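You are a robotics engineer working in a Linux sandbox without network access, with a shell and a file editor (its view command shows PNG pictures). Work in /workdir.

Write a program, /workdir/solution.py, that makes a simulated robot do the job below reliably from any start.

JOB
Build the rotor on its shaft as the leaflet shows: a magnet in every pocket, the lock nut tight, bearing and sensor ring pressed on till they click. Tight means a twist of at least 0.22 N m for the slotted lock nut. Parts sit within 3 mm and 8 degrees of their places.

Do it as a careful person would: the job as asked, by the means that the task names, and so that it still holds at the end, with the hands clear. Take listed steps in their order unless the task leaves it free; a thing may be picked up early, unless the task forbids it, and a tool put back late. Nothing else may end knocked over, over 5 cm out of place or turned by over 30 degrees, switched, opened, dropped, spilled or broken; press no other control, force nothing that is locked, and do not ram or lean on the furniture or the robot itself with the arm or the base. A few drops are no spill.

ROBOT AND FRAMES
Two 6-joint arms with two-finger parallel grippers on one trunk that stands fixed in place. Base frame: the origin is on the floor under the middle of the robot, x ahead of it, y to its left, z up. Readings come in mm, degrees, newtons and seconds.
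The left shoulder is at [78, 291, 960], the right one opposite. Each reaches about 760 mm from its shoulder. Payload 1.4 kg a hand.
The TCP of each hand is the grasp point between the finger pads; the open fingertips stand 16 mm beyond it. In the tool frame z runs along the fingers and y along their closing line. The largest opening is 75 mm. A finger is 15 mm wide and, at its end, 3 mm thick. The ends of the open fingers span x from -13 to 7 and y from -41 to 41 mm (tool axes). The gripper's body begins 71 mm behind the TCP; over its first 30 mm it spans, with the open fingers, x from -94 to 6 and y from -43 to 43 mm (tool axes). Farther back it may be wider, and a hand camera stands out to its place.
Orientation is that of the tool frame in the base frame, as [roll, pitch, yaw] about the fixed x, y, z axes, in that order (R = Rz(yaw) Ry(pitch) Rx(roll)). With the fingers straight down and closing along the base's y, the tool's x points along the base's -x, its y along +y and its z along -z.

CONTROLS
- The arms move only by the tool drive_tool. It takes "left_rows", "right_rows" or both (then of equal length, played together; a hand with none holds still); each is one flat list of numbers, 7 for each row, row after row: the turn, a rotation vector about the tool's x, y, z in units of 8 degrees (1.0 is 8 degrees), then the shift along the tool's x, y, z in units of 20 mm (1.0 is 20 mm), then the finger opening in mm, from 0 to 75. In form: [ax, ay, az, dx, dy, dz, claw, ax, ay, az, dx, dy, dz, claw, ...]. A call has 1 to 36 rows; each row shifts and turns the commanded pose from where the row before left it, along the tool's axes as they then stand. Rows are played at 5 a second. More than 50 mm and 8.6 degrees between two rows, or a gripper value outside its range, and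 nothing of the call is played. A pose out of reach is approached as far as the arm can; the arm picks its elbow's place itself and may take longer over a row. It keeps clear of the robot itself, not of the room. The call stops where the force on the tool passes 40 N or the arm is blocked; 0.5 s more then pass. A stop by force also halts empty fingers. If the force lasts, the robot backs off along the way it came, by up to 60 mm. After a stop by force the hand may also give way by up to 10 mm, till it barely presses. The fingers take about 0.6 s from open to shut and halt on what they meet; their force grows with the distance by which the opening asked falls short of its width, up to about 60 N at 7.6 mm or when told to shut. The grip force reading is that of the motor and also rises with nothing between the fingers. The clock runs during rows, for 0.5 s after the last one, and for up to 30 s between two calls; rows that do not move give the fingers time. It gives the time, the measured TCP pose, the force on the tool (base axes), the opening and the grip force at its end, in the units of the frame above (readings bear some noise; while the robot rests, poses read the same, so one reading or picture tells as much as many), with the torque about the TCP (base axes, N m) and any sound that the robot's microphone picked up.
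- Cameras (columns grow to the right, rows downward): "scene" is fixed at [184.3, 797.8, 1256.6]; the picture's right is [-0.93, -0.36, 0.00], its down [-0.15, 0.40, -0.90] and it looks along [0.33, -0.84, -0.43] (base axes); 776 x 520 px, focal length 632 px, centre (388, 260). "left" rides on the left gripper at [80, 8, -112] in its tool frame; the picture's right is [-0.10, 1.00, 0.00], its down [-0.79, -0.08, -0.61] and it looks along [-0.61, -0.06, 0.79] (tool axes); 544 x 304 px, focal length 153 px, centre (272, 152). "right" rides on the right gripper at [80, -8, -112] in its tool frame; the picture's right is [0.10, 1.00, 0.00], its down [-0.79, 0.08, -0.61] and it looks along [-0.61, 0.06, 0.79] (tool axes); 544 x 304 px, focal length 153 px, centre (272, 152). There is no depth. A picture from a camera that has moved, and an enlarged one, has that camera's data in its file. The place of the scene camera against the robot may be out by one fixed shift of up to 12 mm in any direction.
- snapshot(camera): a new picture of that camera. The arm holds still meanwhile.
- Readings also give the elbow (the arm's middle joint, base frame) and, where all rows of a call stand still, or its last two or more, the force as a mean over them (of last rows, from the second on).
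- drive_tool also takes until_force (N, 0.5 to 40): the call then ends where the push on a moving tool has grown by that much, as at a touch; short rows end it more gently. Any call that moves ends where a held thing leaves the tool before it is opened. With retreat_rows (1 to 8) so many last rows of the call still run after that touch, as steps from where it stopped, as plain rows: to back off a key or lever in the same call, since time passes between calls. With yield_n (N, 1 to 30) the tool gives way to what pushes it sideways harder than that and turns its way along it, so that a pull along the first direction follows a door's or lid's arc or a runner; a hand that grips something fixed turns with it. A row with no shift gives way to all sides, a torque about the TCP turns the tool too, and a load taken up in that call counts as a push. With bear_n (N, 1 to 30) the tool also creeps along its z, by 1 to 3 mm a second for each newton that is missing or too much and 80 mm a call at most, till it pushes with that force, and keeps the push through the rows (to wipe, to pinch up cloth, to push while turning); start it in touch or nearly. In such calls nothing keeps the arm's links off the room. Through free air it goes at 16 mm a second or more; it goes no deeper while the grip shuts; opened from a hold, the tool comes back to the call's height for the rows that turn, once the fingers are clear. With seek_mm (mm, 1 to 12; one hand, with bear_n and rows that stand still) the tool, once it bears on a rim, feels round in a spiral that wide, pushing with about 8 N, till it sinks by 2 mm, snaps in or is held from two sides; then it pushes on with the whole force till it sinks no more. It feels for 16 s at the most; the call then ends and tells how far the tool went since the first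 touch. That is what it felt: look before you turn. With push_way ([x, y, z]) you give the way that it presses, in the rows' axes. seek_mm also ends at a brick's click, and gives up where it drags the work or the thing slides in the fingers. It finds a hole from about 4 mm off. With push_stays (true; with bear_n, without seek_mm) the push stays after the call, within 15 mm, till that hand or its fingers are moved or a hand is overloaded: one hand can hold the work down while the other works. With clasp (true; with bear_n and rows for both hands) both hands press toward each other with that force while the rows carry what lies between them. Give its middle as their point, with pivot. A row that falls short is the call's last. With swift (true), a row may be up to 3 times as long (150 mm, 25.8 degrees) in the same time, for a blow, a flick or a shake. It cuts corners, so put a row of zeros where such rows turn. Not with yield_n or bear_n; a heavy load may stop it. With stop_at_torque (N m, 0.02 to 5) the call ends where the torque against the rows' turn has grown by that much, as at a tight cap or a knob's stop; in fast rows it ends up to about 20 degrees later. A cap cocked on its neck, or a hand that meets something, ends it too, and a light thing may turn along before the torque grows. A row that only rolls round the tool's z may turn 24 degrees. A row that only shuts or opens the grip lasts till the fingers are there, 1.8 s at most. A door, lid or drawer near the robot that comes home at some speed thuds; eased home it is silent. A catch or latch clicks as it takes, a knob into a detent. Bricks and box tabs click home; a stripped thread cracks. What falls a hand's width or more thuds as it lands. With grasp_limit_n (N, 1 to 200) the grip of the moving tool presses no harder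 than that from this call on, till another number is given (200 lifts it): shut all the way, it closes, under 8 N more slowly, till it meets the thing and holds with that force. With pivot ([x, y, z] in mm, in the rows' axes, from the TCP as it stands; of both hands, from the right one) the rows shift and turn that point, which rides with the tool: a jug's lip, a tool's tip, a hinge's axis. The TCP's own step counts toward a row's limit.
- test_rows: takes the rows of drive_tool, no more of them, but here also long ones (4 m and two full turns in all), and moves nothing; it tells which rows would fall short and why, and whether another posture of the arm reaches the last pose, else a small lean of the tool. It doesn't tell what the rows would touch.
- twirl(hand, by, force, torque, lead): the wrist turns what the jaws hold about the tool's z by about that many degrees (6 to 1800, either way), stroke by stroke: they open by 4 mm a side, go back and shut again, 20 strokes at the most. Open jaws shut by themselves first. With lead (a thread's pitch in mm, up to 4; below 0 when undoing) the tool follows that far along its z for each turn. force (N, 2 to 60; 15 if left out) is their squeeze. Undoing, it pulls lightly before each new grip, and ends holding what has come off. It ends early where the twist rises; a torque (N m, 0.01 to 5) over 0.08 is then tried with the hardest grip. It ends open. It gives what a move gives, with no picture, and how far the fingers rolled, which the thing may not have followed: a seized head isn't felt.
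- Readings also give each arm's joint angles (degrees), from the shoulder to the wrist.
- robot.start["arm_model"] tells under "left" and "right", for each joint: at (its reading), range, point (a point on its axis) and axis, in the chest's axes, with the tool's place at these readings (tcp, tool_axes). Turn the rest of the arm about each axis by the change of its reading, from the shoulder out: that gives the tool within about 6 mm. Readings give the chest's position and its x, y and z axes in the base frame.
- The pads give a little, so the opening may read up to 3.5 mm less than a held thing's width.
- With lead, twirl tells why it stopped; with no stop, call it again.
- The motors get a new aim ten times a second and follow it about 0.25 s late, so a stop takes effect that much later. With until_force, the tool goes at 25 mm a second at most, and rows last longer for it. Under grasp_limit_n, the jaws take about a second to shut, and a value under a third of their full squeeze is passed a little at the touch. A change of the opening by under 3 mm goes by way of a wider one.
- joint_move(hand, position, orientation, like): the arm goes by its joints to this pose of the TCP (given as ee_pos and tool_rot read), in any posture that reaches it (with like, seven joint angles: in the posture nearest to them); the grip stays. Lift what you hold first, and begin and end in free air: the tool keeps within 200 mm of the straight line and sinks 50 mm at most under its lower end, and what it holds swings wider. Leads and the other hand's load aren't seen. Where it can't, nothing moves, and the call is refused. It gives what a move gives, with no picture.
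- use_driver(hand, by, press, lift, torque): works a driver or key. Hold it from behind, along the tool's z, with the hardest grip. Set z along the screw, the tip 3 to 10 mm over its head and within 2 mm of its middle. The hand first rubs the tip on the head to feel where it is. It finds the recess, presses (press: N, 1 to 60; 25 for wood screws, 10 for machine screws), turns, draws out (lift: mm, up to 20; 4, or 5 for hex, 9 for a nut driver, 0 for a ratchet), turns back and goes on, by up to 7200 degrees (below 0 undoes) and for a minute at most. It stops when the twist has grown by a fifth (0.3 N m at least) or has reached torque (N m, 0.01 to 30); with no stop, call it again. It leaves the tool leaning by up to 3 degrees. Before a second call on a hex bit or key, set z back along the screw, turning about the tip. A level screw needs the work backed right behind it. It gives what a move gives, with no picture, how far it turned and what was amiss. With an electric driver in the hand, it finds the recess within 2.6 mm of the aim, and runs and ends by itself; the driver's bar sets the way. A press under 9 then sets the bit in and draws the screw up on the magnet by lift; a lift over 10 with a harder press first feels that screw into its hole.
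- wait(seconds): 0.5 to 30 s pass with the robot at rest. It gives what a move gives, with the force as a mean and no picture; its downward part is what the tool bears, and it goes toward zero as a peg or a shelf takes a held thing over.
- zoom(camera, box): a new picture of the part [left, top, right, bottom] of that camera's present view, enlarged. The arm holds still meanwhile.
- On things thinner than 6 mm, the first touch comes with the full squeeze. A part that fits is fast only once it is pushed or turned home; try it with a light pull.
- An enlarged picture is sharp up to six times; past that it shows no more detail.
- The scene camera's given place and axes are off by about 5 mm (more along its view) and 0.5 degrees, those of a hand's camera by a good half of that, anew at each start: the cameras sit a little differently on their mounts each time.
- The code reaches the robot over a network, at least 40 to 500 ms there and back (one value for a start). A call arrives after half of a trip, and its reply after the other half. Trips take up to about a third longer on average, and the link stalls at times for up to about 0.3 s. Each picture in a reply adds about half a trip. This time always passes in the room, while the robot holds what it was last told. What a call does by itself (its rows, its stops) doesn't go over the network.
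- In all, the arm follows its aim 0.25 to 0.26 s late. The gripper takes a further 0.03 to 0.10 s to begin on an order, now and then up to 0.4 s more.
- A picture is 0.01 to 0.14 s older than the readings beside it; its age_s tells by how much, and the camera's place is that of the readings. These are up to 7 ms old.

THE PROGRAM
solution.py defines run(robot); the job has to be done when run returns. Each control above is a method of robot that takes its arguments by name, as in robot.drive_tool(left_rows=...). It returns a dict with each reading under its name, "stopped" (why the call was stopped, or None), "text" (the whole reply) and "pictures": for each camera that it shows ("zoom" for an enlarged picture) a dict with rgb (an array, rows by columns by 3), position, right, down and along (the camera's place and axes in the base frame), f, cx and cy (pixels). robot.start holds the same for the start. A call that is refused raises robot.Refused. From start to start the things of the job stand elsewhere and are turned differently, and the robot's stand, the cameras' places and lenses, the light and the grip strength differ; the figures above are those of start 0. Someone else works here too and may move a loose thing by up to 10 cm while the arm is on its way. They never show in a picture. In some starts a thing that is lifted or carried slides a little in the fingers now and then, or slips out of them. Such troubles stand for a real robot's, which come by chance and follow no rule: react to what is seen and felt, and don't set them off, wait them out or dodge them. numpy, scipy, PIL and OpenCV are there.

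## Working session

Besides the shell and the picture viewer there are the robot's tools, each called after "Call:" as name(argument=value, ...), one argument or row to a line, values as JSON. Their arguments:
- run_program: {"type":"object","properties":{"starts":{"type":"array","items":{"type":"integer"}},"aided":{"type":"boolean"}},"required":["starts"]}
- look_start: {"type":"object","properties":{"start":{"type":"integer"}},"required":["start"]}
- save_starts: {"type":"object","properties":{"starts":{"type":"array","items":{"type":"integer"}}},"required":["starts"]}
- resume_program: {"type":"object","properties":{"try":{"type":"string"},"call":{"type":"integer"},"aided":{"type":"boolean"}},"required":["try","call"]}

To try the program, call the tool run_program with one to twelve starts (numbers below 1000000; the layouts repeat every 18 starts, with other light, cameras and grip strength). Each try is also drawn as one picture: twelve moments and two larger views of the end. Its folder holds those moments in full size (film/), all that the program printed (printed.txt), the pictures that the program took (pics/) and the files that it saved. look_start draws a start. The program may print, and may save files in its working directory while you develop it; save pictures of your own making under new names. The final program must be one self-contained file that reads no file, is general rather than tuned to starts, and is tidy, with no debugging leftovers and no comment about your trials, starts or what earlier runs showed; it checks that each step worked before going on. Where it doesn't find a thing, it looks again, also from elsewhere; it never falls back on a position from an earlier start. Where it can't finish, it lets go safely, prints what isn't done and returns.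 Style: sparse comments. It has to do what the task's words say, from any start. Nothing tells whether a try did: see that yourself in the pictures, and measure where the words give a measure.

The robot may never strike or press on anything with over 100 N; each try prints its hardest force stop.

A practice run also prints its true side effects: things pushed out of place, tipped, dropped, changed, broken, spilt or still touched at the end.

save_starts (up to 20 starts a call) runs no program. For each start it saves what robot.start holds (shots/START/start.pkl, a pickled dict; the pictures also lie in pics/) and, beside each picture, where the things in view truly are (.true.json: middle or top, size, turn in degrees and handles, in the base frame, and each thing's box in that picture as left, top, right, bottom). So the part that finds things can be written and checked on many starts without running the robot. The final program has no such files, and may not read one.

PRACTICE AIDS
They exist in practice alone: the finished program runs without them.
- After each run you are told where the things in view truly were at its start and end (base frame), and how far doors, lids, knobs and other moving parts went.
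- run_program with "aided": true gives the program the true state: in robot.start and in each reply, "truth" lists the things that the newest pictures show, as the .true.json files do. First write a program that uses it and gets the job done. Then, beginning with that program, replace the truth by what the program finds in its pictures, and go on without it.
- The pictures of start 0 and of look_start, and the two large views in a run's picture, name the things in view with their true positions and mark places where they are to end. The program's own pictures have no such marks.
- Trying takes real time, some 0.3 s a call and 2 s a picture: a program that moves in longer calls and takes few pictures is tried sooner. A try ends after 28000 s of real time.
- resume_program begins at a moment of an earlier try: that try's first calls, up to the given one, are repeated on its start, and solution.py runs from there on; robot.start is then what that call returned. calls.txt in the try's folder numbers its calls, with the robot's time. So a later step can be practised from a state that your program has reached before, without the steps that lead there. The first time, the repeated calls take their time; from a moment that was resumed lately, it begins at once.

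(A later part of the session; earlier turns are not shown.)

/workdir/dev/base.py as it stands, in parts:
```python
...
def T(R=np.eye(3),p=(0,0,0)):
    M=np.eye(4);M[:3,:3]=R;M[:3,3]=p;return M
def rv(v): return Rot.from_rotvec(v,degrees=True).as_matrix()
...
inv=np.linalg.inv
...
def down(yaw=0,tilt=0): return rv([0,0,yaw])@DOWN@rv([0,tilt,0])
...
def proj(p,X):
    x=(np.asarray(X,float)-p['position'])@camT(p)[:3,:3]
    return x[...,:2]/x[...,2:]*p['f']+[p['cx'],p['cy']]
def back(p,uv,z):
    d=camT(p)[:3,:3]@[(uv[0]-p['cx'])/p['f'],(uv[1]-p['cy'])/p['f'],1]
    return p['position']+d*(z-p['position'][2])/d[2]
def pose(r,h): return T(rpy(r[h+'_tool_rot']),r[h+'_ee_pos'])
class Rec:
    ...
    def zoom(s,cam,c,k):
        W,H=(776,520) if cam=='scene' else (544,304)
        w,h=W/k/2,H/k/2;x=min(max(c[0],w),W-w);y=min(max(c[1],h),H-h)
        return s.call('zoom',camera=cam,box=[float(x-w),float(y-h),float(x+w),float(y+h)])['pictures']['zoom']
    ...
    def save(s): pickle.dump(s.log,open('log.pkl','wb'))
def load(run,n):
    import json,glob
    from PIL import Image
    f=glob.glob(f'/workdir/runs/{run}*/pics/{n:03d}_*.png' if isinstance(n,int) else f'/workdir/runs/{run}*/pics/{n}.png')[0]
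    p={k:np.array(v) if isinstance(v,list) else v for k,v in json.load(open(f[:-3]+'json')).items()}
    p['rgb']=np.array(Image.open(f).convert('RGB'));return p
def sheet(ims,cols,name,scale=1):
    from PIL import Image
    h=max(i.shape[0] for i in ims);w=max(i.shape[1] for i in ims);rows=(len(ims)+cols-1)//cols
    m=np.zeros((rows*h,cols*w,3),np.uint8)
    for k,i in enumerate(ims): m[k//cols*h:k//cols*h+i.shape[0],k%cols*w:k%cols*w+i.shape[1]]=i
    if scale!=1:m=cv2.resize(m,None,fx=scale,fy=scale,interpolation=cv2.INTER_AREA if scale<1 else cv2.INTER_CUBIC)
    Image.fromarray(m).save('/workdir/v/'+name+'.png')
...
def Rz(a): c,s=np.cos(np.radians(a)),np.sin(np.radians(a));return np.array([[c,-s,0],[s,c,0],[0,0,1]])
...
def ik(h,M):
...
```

```bash
cd /workdir; rm v/a.png; python3 -c "
import sys;sys.path.insert(0,'dev')
from base import *
np.set_printoptions(precision=2,suppress=True,linewidth=200)
L=pickle.load(open('runs/008_start0/log.pkl','rb'))
for m in range(4):
  E=[];P=[]
  for n,k,e in L[1:]:
    if e.get('mode')==m:
      c=ik('right',e['cmd']['right']);q=ik('right',pose(e,'right'));E.append(q-c);P.append(pose(e,'right')[:3,3]-e['cmd']['right'][:3,3])
  print(m,np.mean(E[1:],0),np.std(E[1:],0),np.mean(P[1:],0),np.std(P[1:],0))
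import glob
z=[int(f.split('/')[-1][:3]) for f in sorted(glob.glob('runs/008_start0/pics/*zoom.png'))];print(z)
sheet([load('008',i)['rgb'] for i in z],3,'a',1.1)
"
```

```text
0 [ 0.5  -1.14  1.21  1.12  0.75  0.87] [0.21 0.11 0.16 0.22 0.2  0.16] [-11.06  -1.58  -0.12] [1.18 0.68 0.56]
1 [ 0.5  -1.13  1.53  0.7   0.76  0.84] [0.11 0.17 0.23 0.17 0.14 0.15] [-11.23  -1.6   -1.29] [0.99 0.82 1.19]
2 [ 0.44 -1.33  1.55  0.86  0.72  0.84] [0.07 0.12 0.25 0.24 0.2  0.11] [-11.26  -2.33  -0.3 ] [1.   0.56 0.65]
3 [ 0.07 -0.82  0.47  0.35  0.22  0.19] [0.11 0.21 0.22 0.28 0.12 0.22] [-2.99 -0.89  2.68] [1.21 1.18 1.91]
[4, 10, 16, 17, 22, 28, 29, 35, 36, 43, 49, 55, 56]
```

View /workdir/v/a.png

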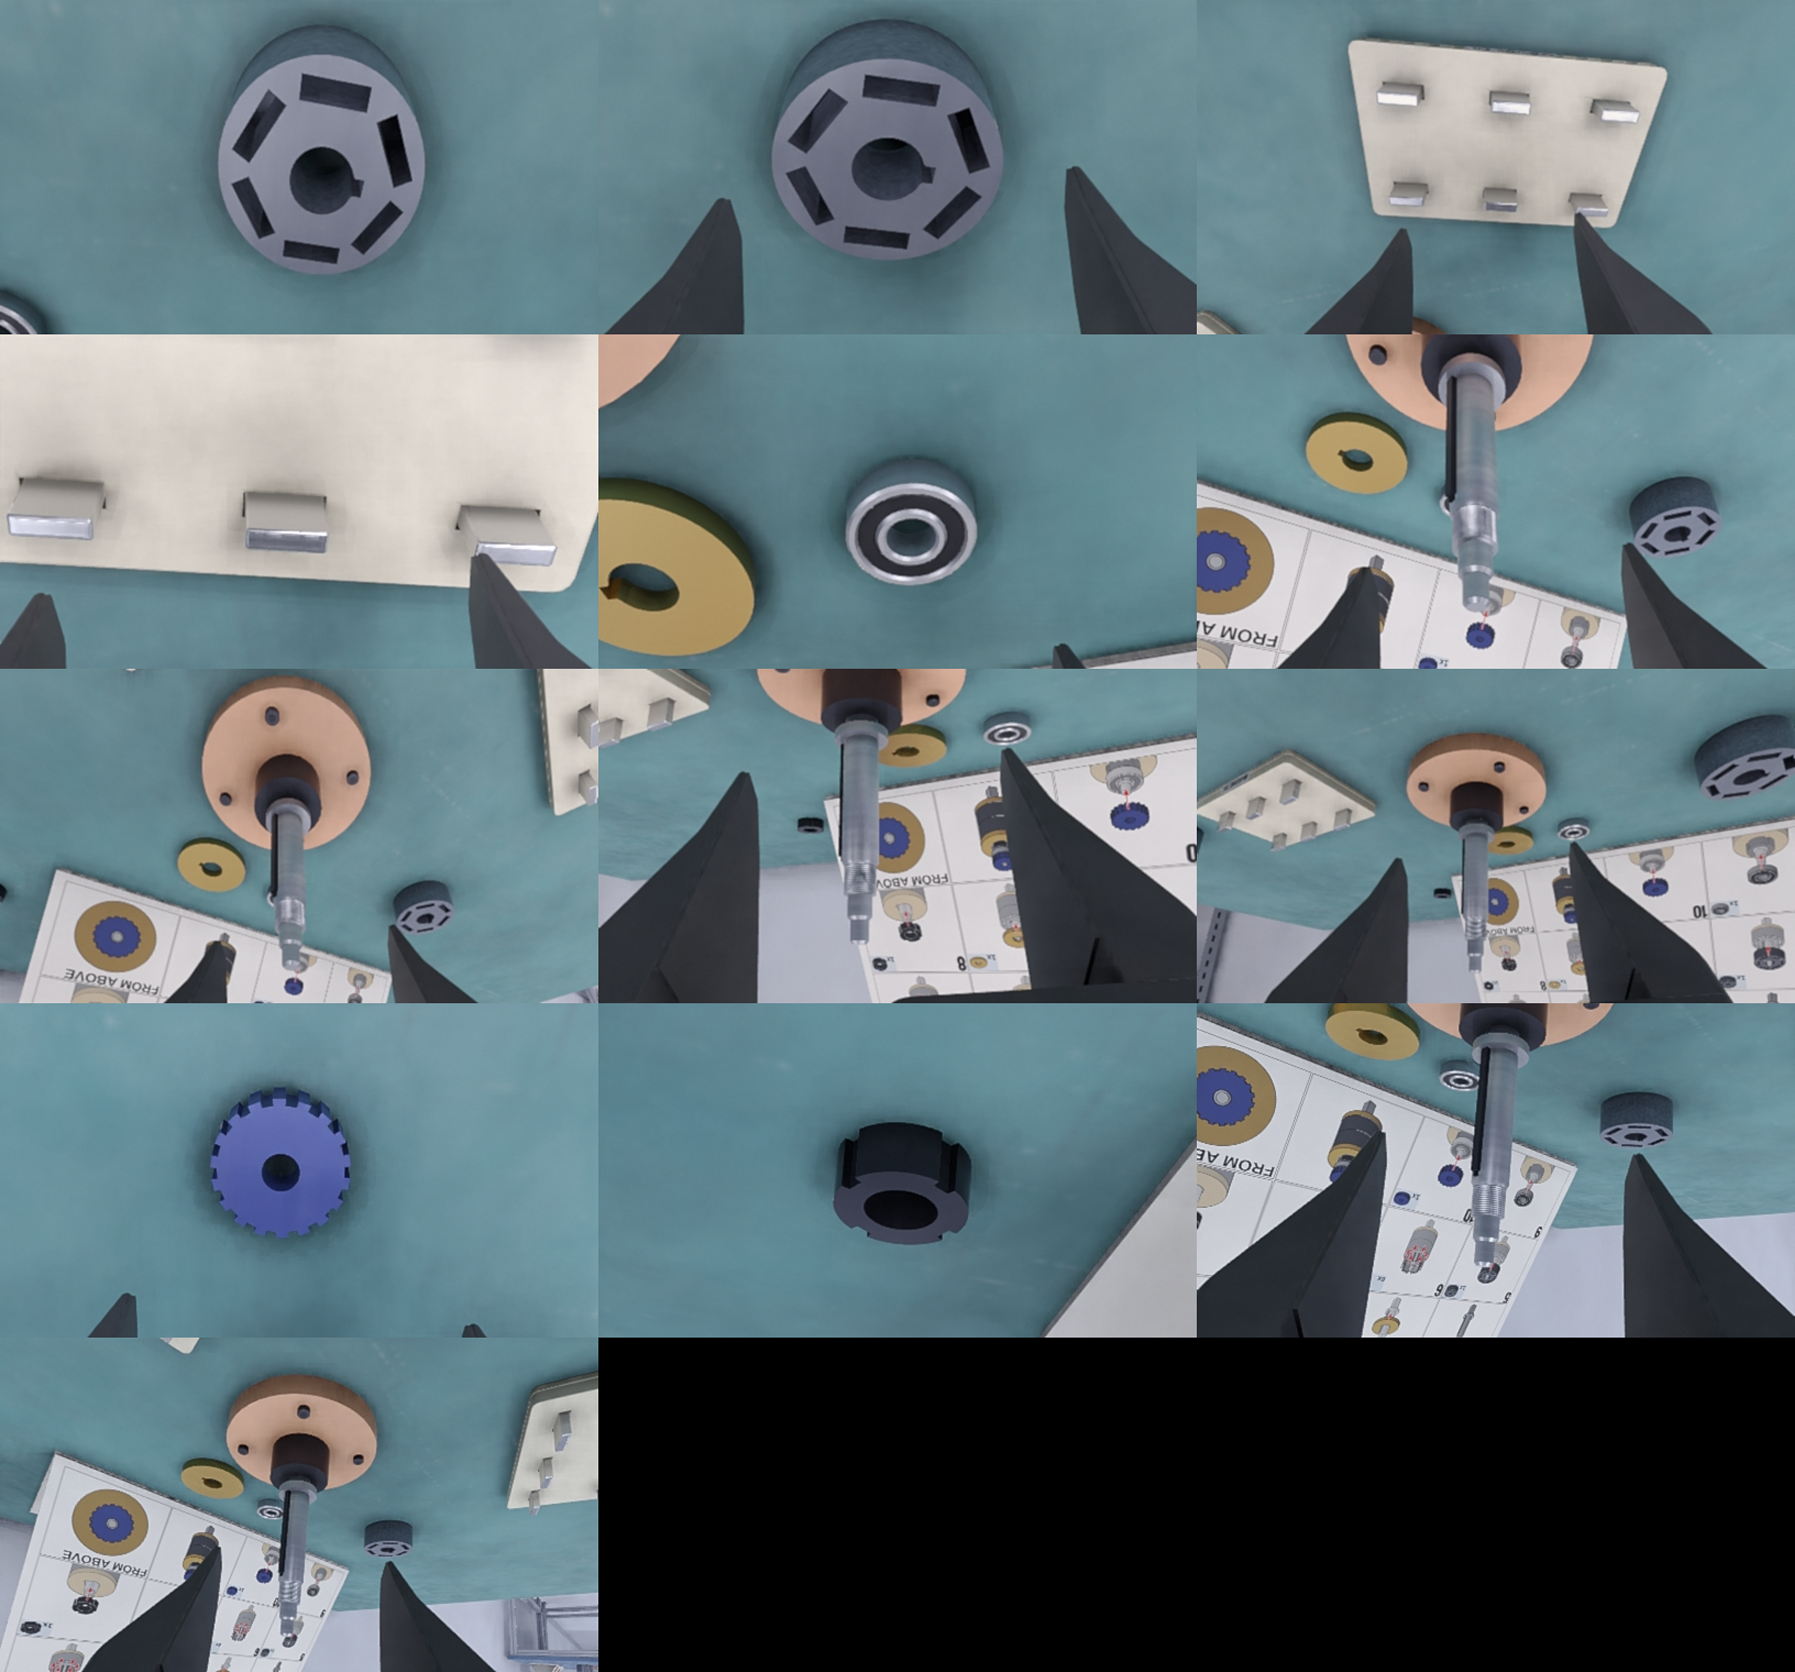

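```bash
cd /workdir
cat > dev/gfit.py <<'EOF'
import sys;sys.path.insert(0,'/workdir/dev')
from base import *
from scipy.optimize import least_squares
np.set_printoptions(precision=2,suppress=True,linewidth=200)
def circ(r,z,n=48,a0=0,a1=360,c=(0,0)):
    a=np.radians(a0+(a1-a0)*(np.arange(n)+.5)/n);P=np.c_[c[0]+r*np.cos(a),c[1]+r*np.sin(a),np.full(n,z)]
    return np.c_[P,-np.sin(a),np.cos(a),np.zeros(n)]
def seg(a,b,n=6,m=.12):
    a=np.array(a,float);b=np.array(b,float);t=np.linspace(m,1-m,n)[:,None];d=(b-a)/np.linalg.norm(b-a)
    return np.c_[a+(b-a)*t,np.tile(d,(n,1))]
def turn(E,a): return np.c_[E[:,:3]@Rz(a).T,E[:,3:]@Rz(a).T]
def limb(r,z0,z1,eye,n=8):
    d=np.hypot(eye[0],eye[1]);a=np.arctan2(eye[1],eye[0]);b=np.arccos(r/d)
    return np.vstack([seg((r*np.cos(a+s*b),r*np.sin(a+s*b),z0),(r*np.cos(a+s*b),r*np.sin(a+s*b),z1),n) for s in(1,-1)])
def arc(r,z,eye,n=24,half=70,backside=False):
    a=np.degrees(np.arctan2(eye[1],eye[0]))+180*backside;return circ(r,z,n,a-half,a+half)
def px(p,M,E):
    P=E[:,:3]@M[:3,:3].T+M[:3,3];Q=P+.05*E[:,3:]@M[:3,:3].T
    u=proj(p,P);t=proj(p,Q)-u;t/=np.linalg.norm(t,axis=1)[:,None]
    return u,np.c_[-t[:,1],t[:,0]]
def search(img,u,n,R):
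    s=np.arange(-R-1.5,R+1.6,.5);t=np.c_[n[:,1],-n[:,0]]
    pr=0
    for k in(-1.5,0,1.5):
        X=u[:,None]+s[None,:,None]*n[:,None]+k*t[:,None]-.5
        pr=pr+cv2.remap(img,X[...,0].astype('f'),X[...,1].astype('f'),cv2.INTER_LINEAR,borderMode=cv2.BORDER_REPLICATE)/3
    g=np.linalg.norm(pr[:,4:]-pr[:,:-4],axis=2);ss=s[2:-2]
    i=np.argmax((g*np.exp(-.5*(ss/R)**2))[:,1:-1],1)+1;k=np.arange(len(u))
    a,b,c=g[k,i-1],g[k,i],g[k,i+1];d=np.clip((a-c)/(2*(a-2*b+c)-1e-6),-1,1)*.5
    return ss[i]+d,b
def gfit(pics,model,x0,sig,Rs=(12,8,5,3,2,2),draw=None):
    x=np.array(x0,float);x0=x.copy();ims=[p['rgb'].astype('f') for p in pics]
    for R in Rs:
        obs=[]
        for i,p in enumerate(pics):
            u,n=px(p,*model(x,i));d,g=search(ims[i],u,n,R)
            ok=(u[:,0]>3)&(u[:,1]>3)&(u[:,0]<ims[i].shape[1]-3)&(u[:,1]<ims[i].shape[0]-3)
            obs.append((u+n*d[:,None],n,np.clip(g/20,0,1)*ok))
        def res(x):
            return np.concatenate([((px(p,*model(x,i))[0]-obs[i][0])*obs[i][1]).sum(1)*obs[i][2] for i,p in enumerate(pics)]+[(x-x0)/sig*.05])
        r=least_squares(res,x,loss='cauchy',f_scale=max(.3,R/5));x=r.x
    if draw:
        out=[]
        for i,p in enumerate(pics):
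            im=cv2.resize(p['rgb'],None,fx=2,fy=2,interpolation=cv2.INTER_CUBIC)
            for a in px(p,*model(x,i))[0]: cv2.circle(im,(int(a[0]*2),int(a[1]*2)),1,(255,0,0),-1)
            out.append(im)
        sheet(out,2,draw,.8)
    print('med res',np.median(np.abs(r.fun)).round(3));return x
def P6(x): return T(rv(x[3:6]),x[:3])
def eye(p,M): return (inv(M)@[*p['position'],1])[:3]
EOF
cat > dev/g1.py <<'EOF'
from gfit import *
pics=[load('008',4),load('008',10)]
def model(x,i):
    M=P6(x[6*i:6*i+6])@T(Rz(83));rb,r0,r1,hw,kw,kr,H,ph=x[12:]
    e=eye(pics[i],M);E=[circ(29,0),circ(rb,0,20,30,330),seg((kr,-kw,0),(kr,kw,0),4,.2),seg((rb,kw,0),(kr,kw,0),3,.25),seg((rb,-kw,0),(kr,-kw,0),3,.25),arc(29,-H,e,12,40)]
    for k in range(6):
        c=[(r0,-hw,0),(r1,-hw,0),(r1,hw,0),(r0,hw,0)]
        E+=[turn(seg(c[j],c[(j+1)%4],3 if j%2==0 else 6,.25 if j%2==0 else .1),ph+60*k) for j in range(4)]
    return M,np.vstack(E)
x0=[*back(pics[0],(322/1.1,180/1.1),766),0,0,0,*back(pics[1],((888-598)/1.1,168/1.1),766),0,0,0,9.5,18.5,24.5,9.3,2.7,12.5,26,30]
x=gfit(pics,model,x0,np.r_[np.full(12,20),np.full(8,.001)],Rs=(20,14,10,6,4))
x=gfit(pics,model,x,np.r_[np.full(12,20),np.full(8,1)],Rs=(6,4,3,2,2),draw='a');print(x)
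pics=[load('006',42)]
def model(x,i):
    M=P6(x[:6])@T(Rz(87));rb,kw,kr=x[6:]
    return M,np.vstack([circ(29,0),circ(rb,0,20,30,330),seg((kr,-kw,0),(kr,kw,0),4,.2),seg((rb,kw,0),(kr,kw,0),3,.25),seg((rb,-kw,0),(kr,-kw,0),3,.25)])
x=gfit(pics,model,[*back(pics[0],(313/1.1,(842-669)/1.1),748),0,0,0,9.5,2.7,12.5],np.r_[np.full(6,20),np.full(3,.001)],Rs=(20,14,10,6,4))
print(gfit(pics,model,x,np.r_[np.full(6,20),np.full(3,1)],Rs=(6,4,3,2,2)))
EOF
cd dev; python3 g1.py
```

```text
med res 0.068
med res 0.06
[517.3  297.76 764.88   0.91  -0.67  -7.99 513.59 289.3  763.74  -1.24  -0.24  -7.88   9.1   18.76  24.21   8.72   2.37  11.78  25.73  29.99]
med res 0.059
med res 0.037
[ 303.26 -155.52  742.11    0.19    0.44    0.2     9.08    2.36   11.73]
```

View /workdir/v/a.png

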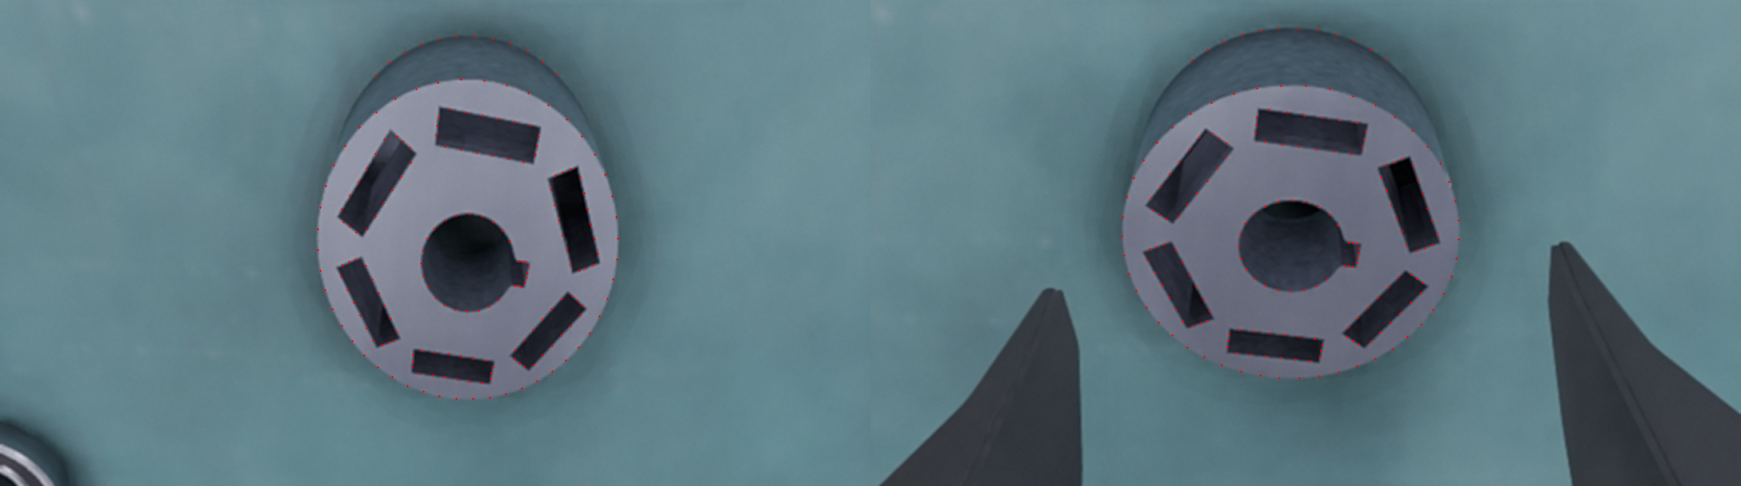

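```bash
cd /workdir/dev; cat > g2.py <<'EOF'
from gfit import *
import json
N=[28,29,35,36,55,56]
pics=[load('008',i) for i in N]
# base top centres in the wide views
c0={0:back(pics[1],(287/1.1,(778-669)/1.1),754),1:back(pics[3],((1476-1197)/1.1,(785-669)/1.1),754),2:back(pics[5],(301/1.1,(1436-1337)/1.1),754)}
names='H rbolt hb rboss zboss rcol zcol rs yaw'.split()
def model(x,i):
    M=P6(x[6*(i//2):6*(i//2)+6]);H,rbolt,hb,rboss,zboss,rcol,zcol,rs,rtop,ztop=x[18:28]
    e=eye(pics[i],M);E=[arc(55,0,e,40,120),arc(55,-H,e,12,50),arc(rboss,0,e,10,60),limb(rboss,0,zboss,e,4),arc(rboss,zboss,e,10,80),arc(rcol,zcol,e,10,100),limb(rs,zcol+10,zcol+65,e,10)[:10]]
    for k in range(4):
        c=Rz(90*k)@[rbolt,0,0]
        if c@e/rbolt/np.hypot(*e[:2])>-.5: E.append(circ(4,hb,8,c=c))
    return M,np.vstack(E)
for j,(i,uv) in enumerate(((1,(272/1.1,(718-669)/1.1)),(3,((1499-1197)/1.1,(769-669)/1.1)),(5,(304/1.1,(1414-1337)/1.1)))):
    b=back(pics[i],uv,758)-c0[j];print(np.degrees(np.arctan2(b[1],b[0])),np.hypot(*b[:2]));c0[j]=[*c0[j],0,0,np.degrees(np.arctan2(b[1],b[0]))]
x0=np.r_[c0[0],c0[1],c0[2],14,42,4,21,26,14,40,9,4.5,140]
x=gfit(pics,model,x0,np.r_[np.full(18,20),np.full(10,.05)],Rs=(14,10,8,6,4))
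x=gfit(pics,model,x,np.r_[np.full(18,20),np.full(10,2)],Rs=(8,6,4,3,2,2));print(x)
np.save('fx008.npy',x)
out=[]
for i in (0,2,4):
    p=pics[i];M=P6(x[3*i:3*i+6]);e=eye(p,M);d=np.array([e[0],e[1],0])/np.hypot(*e[:2]);s=np.array([-d[1],d[0],0])
    S=7;a,z=np.meshgrid(np.arange(-25*S,25*S)/S,150-np.arange(0,130*S)/S)
    X=(a[...,None]*s+z[...,None]*[0,0,1])@M[:3,:3].T+M[:3,3];u=proj(p,X)-.5
    im=cv2.remap(p['rgb'],u[...,0].astype('f'),u[...,1].astype('f'),cv2.INTER_CUBIC)
    for zz in range(20,151,5): cv2.line(im,(0,(150-zz)*S),(60 if zz%10 else 90,(150-zz)*S),(255,0,0));cv2.putText(im,str(zz),(0,(150-zz)*S-2),0,.4,(255,255,0))
    for aa in (-9,-6,-4,0,4,6,9): cv2.line(im,((25+aa)*S,0),((25+aa)*S,25),(255,0,0))
    out.append(im);print(np.degrees(np.arctan2(d[1],d[0])),e)
sheet(out,3,'a')
EOF
python3 g2.py
```

```text
-140.7924777896786 37.66189387261487
115.00250301929489 29.496727172327528
-137.2103164317105 26.172882693141545Traceback (most recent call last):
  File "/workdir/dev/g2.py", line 18, in <module>
    x=gfit(pics,model,x0,np.r_[np.full(18,20),np.full(10,.05)],Rs=(14,10,8,6,4))
  File "/workdir/dev/gfit.py", line 41, in gfit
    r=least_squares(res,x,loss='cauchy',f_scale=max(.3,R/5));x=r.x
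    return func(*args, **kwargs)
    result = trf(vector_fun.fun, vector_fun.jac, x0, f0, J0, lb, ub, ftol, xtol,
                 gtol, max_nfev, x_scale, loss_function, tr_solver,
                 tr_options.copy(), verbose, callback=callback_wrapped)
    return trf_no_bounds(
        fun, jac, x0, f0, J0, ftol, xtol, gtol, max_nfev, x_scale,
        loss_function, tr_solver, tr_options, verbose, callback=callback)
    f_new = fun(x_new)
    self._update_fun()
    ~~~~~~~~~~~~~~~~^^
    self.f = self.fun_wrapped(xp_copy(self.x))
             ~~~~~~~~~~~~~~~~^^^^^^^^^^^^^^^^^
    return np.atleast_1d(self.fun(x))
                         ~~~~~~~~^^^
    return self.f(x, *self.args, **self.kwargs)
           ~~~~~~^^^^^^^^^^^^^^^^^^^^^^^^^^^^^^
  File "/workdir/dev/gfit.py", line 40, in res
    return np.concatenate([((px(p,*model(x,i))[0]-obs[i][0])*obs[i][1]).sum(1)*obs[i][2] for i,p in enumerate(pics)]+[(x-x0)/sig*.05])
                             ~~~~~~~~~~~~~~~~~~~~^~~~~~~~~~
ValueError: operands could not be broadcast together with shapes (124,2) (116,2) 
```

View /workdir/v/a.png

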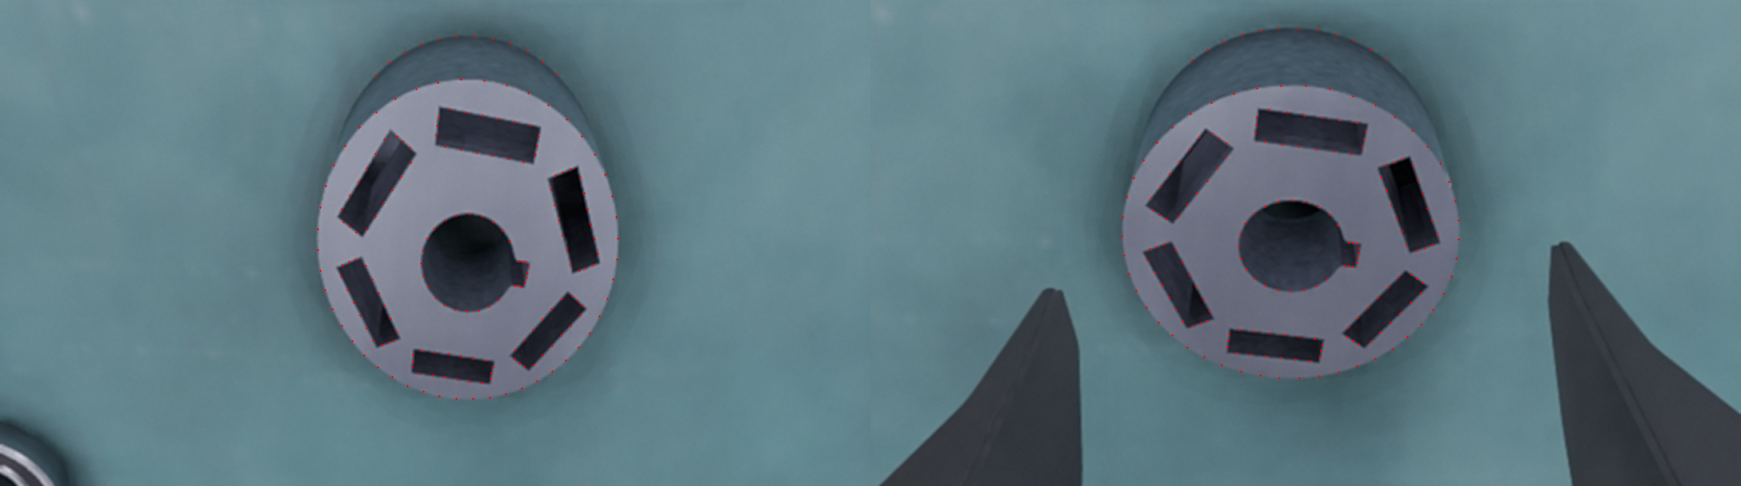

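```bash
cd /workdir/dev; rm ../v/a.png; python3 - <<'EOF'
s=open('g2.py').read()
a=s.index("for j,(i,uv)");b=s.index("x0=np.r_")
s=s[:a]+'''pts=[(1,(0,669),[(272,716),(353,777),(225,799),(291,965)]),(3,(1197,669),[(1499,767),(1524,810),(1424,788),(1475,972)]),(5,(0,1337),[(304,1412),(358,1460),(244,1449),(288,1633)])]
for j,(i,o,uv) in enumerate(pts):
    uv=(np.array(uv)-o)/1.1;X=np.array([(42,0,4),(0,-42,4),(0,42,4),(0,0,140)])
    b=back(pics[i],uv[0],758)-c0[j];y=np.degrees(np.arctan2(b[1],b[0]))
    r=least_squares(lambda x:(proj(pics[i],X@rv(x[3:]).T+x[:3])-uv).ravel(),[*c0[j],0,0,y]);c0[j]=r.x;print(r.x,r.fun)
'''+s[b:]
s=s.replace("""    for k in range(4):
        c=Rz(90*k)@[rbolt,0,0]
        if c@e/rbolt/np.hypot(*e[:2])>-.5: E.append(circ(4,hb,8,c=c))""","""    for k in (0,1,3): E.append(circ(rtop,hb,8,c=Rz(90*k)@[rbolt,0,0]))""").replace("14,42,4,21,26,14,40,9,4.5,140","14,42,4,21,26,14,40,9,4,140")
open('g2.py','w').write(s)
EOF
python3 g2.py
```

```text
[ 471.94   97.03  760.62    1.56    2.33 -142.37] [ 0.16 -0.84 -1.03  0.32  0.88  0.39  0.    0.19]
[479.07  90.48 758.03  -2.55  -3.88 128.47] [-0.84  0.04 -0.52 -0.    1.21 -0.61  0.15  0.5 ]
[ 481.37  109.    752.69    2.05    1.4  -135.27] [ 0.44 -0.29 -1.5  -0.74  1.24  0.31 -0.25  0.67]
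med res 0.091
med res 0.072
[ 474.13   98.28  758.95   -1.74    2.08 -142.35  478.69   90.5   760.5    -1.22   -4.13  128.47  479.77  107.28  756.31    0.13    0.42 -134.5    13.5    43.14    1.97   21.2    23.08   13.6
   31.     10.11    4.55  140.  ]
-10.768882392237877 [138.76 -26.39 215.6 ]
19.96749599691922 [221.92  80.63 153.92]
-0.5933906456276125 [224.98  -2.33 157.76]
```

View /workdir/v/a.png

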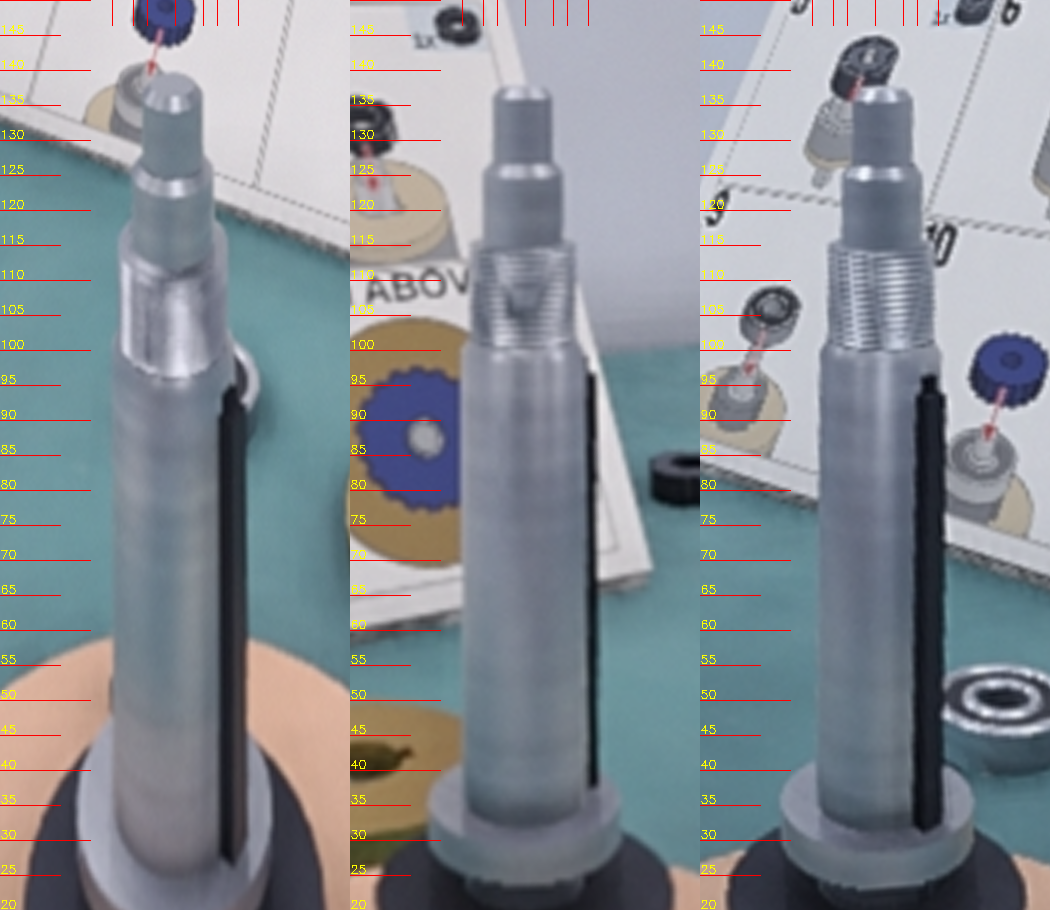

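```bash
cd /workdir/dev; rm ../v/a.png; cat > g3.py <<'EOF'
from gfit import *
pics=[load('008',i) for i in [28,29,35,36,55,56]]+[load('003',8)]
x8=np.load('fx008.npy')
names='H rbolt hb rb rboss zboss rcol zcol0 zcol rs rt r2 r3 ztop rtop'.split()
def sh(E,c): E=E.copy();E[:,:3]+=c;return E
def cyl(r,z0,z1,e,n=8): return np.vstack([arc(r,z0,e,n,65),limb(r,z0,z1,e,2),arc(r,z1,e,n,65,True)])
def model(x,i):
    M=P6(x[6*(i//2):6*(i//2)+6]);H,rbolt,hb,rb,rboss,zboss,rcol,zcol0,zcol,rs,rt,r2,r3,ztop,rtop=x[24:]
    e=eye(pics[i],M);k=0 if i==6 else 1
    E=[arc(55,0,e,60,140),arc(55,-H,e,12,50),arc(rboss,0,e,10,70),limb(rboss,0,zboss,e,4),arc(rboss,zboss,e,10,80),arc(rcol,zcol0,e,10,70),arc(rcol,zcol,e,10,110),limb(rs,45,92,e,10)[10*k:10*k+10] if i<6 else limb(rs,45,92,e,10),
       limb(rt,103,113,e,4),limb(r2,116,124,e,4),limb(r3,127,135,e,4),arc(rtop,ztop,e,5,50,True)]
    for k in (0,1,3):
        c=Rz(90*k)@[rbolt,0,0];E.append(sh(cyl(rb,0,hb,e-c,4),c))
    return M,np.vstack(E)
b=back(pics[6],(426,432-0),757)-[470,120.9,754]
x0=np.r_[x8[:18],470,120.9,754,0,0,np.degrees(np.arctan2(b[1],b[0])),14,43,4,4,21,24,13.6,30,35.5,8.5,7.3,5.7,4.3,137,3]
x=gfit(pics,model,x0,np.r_[np.full(24,20),np.full(15,.05)],Rs=(8,6,4))
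x=gfit(pics,model,x,np.r_[np.full(24,20),np.full(15,2)],Rs=(4,4,3,2,2),draw='a');print(x[:24].reshape(4,6),dict(zip(names,x[24:].round(2).tolist())))
from PIL import Image
im=np.array(Image.open('/workdir/v/a.png'));h=im.shape[0]//4;w=im.shape[1]//2
sheet([im[:490,200:700],im[:490,w+150:w+650],im[2*h:2*h+490,w+200:w+700],cv2.resize(im[3*h:,300:900],None,fx=.6,fy=.6,interpolation=cv2.INTER_AREA)],4,'a',.9)
EOF
python3 g3.py
```

```text
med res 0.097
med res 0.083
[[ 474.13   98.3   758.94   -1.76    1.89 -142.41]
 [ 478.82   90.46  760.37   -1.2    -3.91  127.6 ]
 [ 480.09  107.61  755.89   -0.11    0.93 -134.73]
 [ 471.15  118.18  754.52    0.38   -0.62  134.56]] {'H': 13.61, 'rbolt': 43.16, 'hb': 3.6, 'rb': 3.8, 'rboss': 21.28, 'zboss': 23.28, 'rcol': 13.74, 'zcol0': 31.24, 'zcol': 31.25, 'rs': 8.77, 'rt': 7.46, 'r2': 5.68, 'r3': 4.27, 'ztop': 135.33, 'rtop': 8.13}
```

View /workdir/v/a.png

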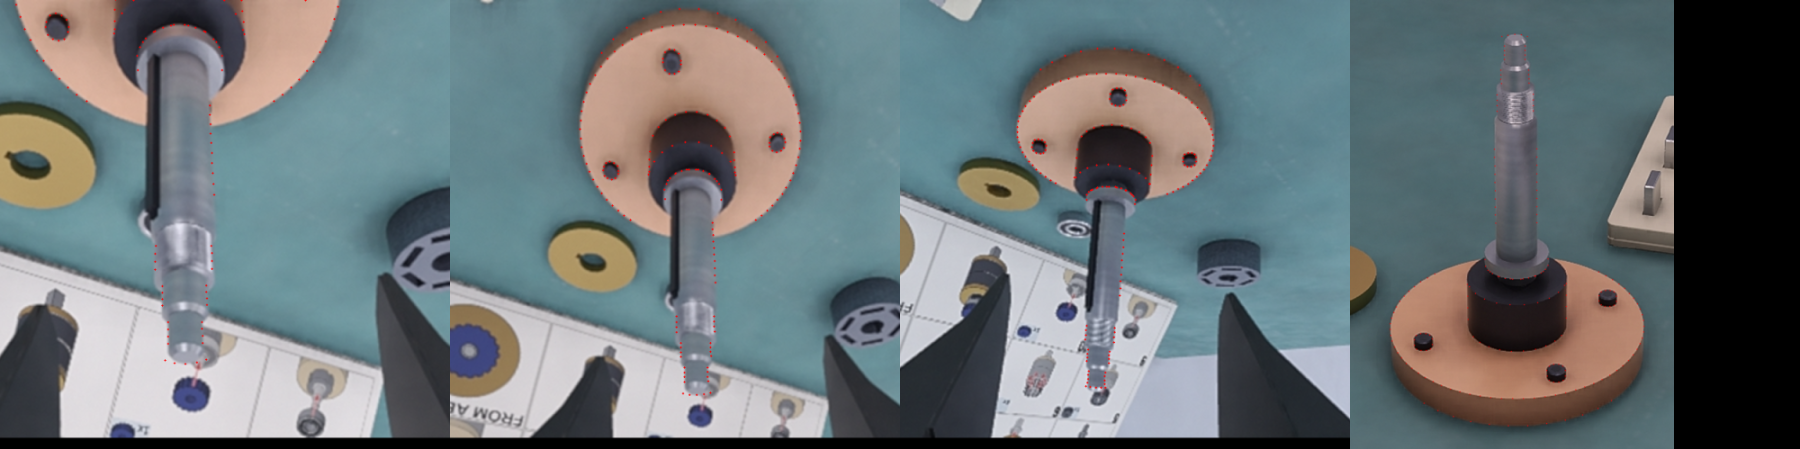

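```bash
cd /workdir/dev; rm ../v/a.png; cat > g4.py <<'EOF'
from gfit import *
def sh(E,c): E=E.copy();E[:,:3]+=c;return E
def cyl(r,z0,z1,e,n=8): return np.vstack([arc(r,z0,e,n,65),limb(r,z0,z1,e,2),arc(r,z1,e,n,65,True)])
pics=[load('008',i) for i in [28,29,55,56]]
X0=[[474.13,98.3,758.94,-1.76,1.89,-142.41],[480.09,107.61,755.89,-0.11,0.93,-134.73]]
def model(x,i):
    M=P6(x[6*(i//2):6*(i//2)+6]);s,dx,dy,tx,ty,H=x[12:];e=eye(pics[i],M)
    E=[arc(55*s,0,e,60,140),arc(55*s,-H,e,12,50),arc(21.3*s,0,e,10,70)]
    for k in (0,1,3):
        c=Rz(90*k)@[43.16*s,0,0];E.append(sh(cyl(3.8*s,0,3.6*s,e-c,4),c))
    c=np.array([dx,dy,0]);E.append(sh(np.vstack([circ(29,8-H),arc(29,-H,e-c,10,50)]),c))
    return M,np.vstack(E)
d=Rz(135)@[107,-14,0]
x=gfit(pics,model,np.r_[X0[0],X0[1],1,d[0],d[1],0,0,13.6],np.r_[np.full(12,20),.05,10,10,1,1,1],Rs=(14,10,8,6,4,3,2,2));print(x,55*x[12])
out=[]
def rect(p,M,z,half,S=8):
    a,b=np.meshgrid(np.arange(-half*S,half*S)/S,-np.arange(-half*S,half*S)/S)
    u=proj(p,np.dstack([a,b,0*a+z])@M[:3,:3].T+M[:3,3])-.5
    return cv2.remap(p['rgb'],u[...,0].astype('f'),u[...,1].astype('f'),cv2.INTER_CUBIC)
pics=[load('008',22)]
def model(x,i):
    M=P6(x[:6]);e=eye(pics[0],M)
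    return M,np.vstack([arc(16,-10.,e,12,60),limb(16,-9,-1,e,3),arc(15.8,-.3,e,16,70,True),circ(x[6],0,30),circ(x[7],0,30)])
x=gfit(pics,model,[*back(pics[0],((911-598)/1.1,(535-334)/1.1),750),0,0,0,13,8.3],np.r_[20,20,20,1,1,1,1,1],Rs=(6,4,3,2));print('bearing',x);out.append(rect(pics[0],P6(x[:6]),0,22))
pics=[load('008',43)];M=T(p=back(pics[0],(281/1.1,(1170-1003)/1.1),751-6));out.append(rect(pics[0],M,0,22))
pics=[load('008',49)]
def model(x,i):
    M=P6(x[:6]);e=eye(pics[0],M)
    return M,np.vstack([arc(15,-11.,e,12,60),limb(15,-9,-1,e,3),circ(15,0,40),circ(x[6],0,30)])
x=gfit(pics,model,[*back(pics[0],((900-598)/1.1,(1208-1003)/1.1),751),0,0,0,8],np.r_[20,20,20,1,1,1,1],Rs=(10,6,4,3,2));print('nut',x);out.append(rect(pics[0],P6(x[:6]),0,22))
pics=[load('008',16),load('008',17)]
def model(x,i):
    M=P6(x[:6]);a,b,z,mt,mw,pt=x[6:];E=[seg((a,-b,z),(a,b,z),14),seg((-a,-b,z),(-a,b,z),14),seg((-a,b,z),(a,b,z),10),seg((-a,-b,z),(a,-b,z),10)]
    for u in(-24,24):
        for v in(-48,0,48):
            c=[(u-mt,v-mw,0),(u+mt,v-mw,0),(u+mt,v+mw,0),(u-mt,v+mw,0)];E+=[seg(c[j],c[(j+1)%4],2 if j%2==0 else 5,.3 if j%2==0 else .15) for j in range(4)]
    return M,np.vstack(E)
uv=(np.array([(1400,99),(1510,107),(1618,116),(1407,201),(1499,206),(1590,212)])-(1197,0))/1.1
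X=np.array([(u,v,0) for u in(-24,24) for v in(-48,0,48)])
r=least_squares(lambda x:(proj(pics[0],X@rv(x[3:]).T+x[:3])-uv).ravel(),[321,230,768,0,0,-18]);print(r.x,r.fun)
x=gfit(pics,model,np.r_[r.x,44,68,-16,2.5,8.5,0],np.r_[np.full(6,5),5,5,5,.01,.01,1],Rs=(6,6,4,4))
x=gfit(pics,model,x,np.r_[np.full(6,20),5,5,5,1,1,1],Rs=(4,3,2));print('tray',x)
out.append(rect(pics[1],P6(x[:6])@T(p=(24,0,0)),x[8],22));out.append(rect(pics[1],P6(x[:6])@T(p=(24,0,0)),0,11,16))
sheet(out,5,'a')
EOF
python3 g4.py
```

```text
med res 0.041
[ 476.31   99.55  754.97   -1.77    1.85 -142.41  482.86  110.37  753.16   -0.2     0.92 -134.77    1.02  -68.01   82.65    0.      0.     13.8 ] 56.01304190674802
med res 0.246
bearing [590.41 164.03 750.62   0.66  -2.77   0.28  12.81   8.67]
med res 0.085
nut [742.33 -70.9  748.     0.21  -0.01   0.03   8.2 ]
[328.22 229.08 761.13  -1.63  -2.43 -25.58] [-0.76 -0.41  0.27  0.53 -0.85  0.23 -0.05 -0.57  1.17  0.23  0.49 -0.05]
med res 0.113
med res 0.108
tray [327.58 229.72 764.51  -1.6   -1.6  -25.43  42.2   70.78 -17.15   1.91   7.91   0.  ]
```

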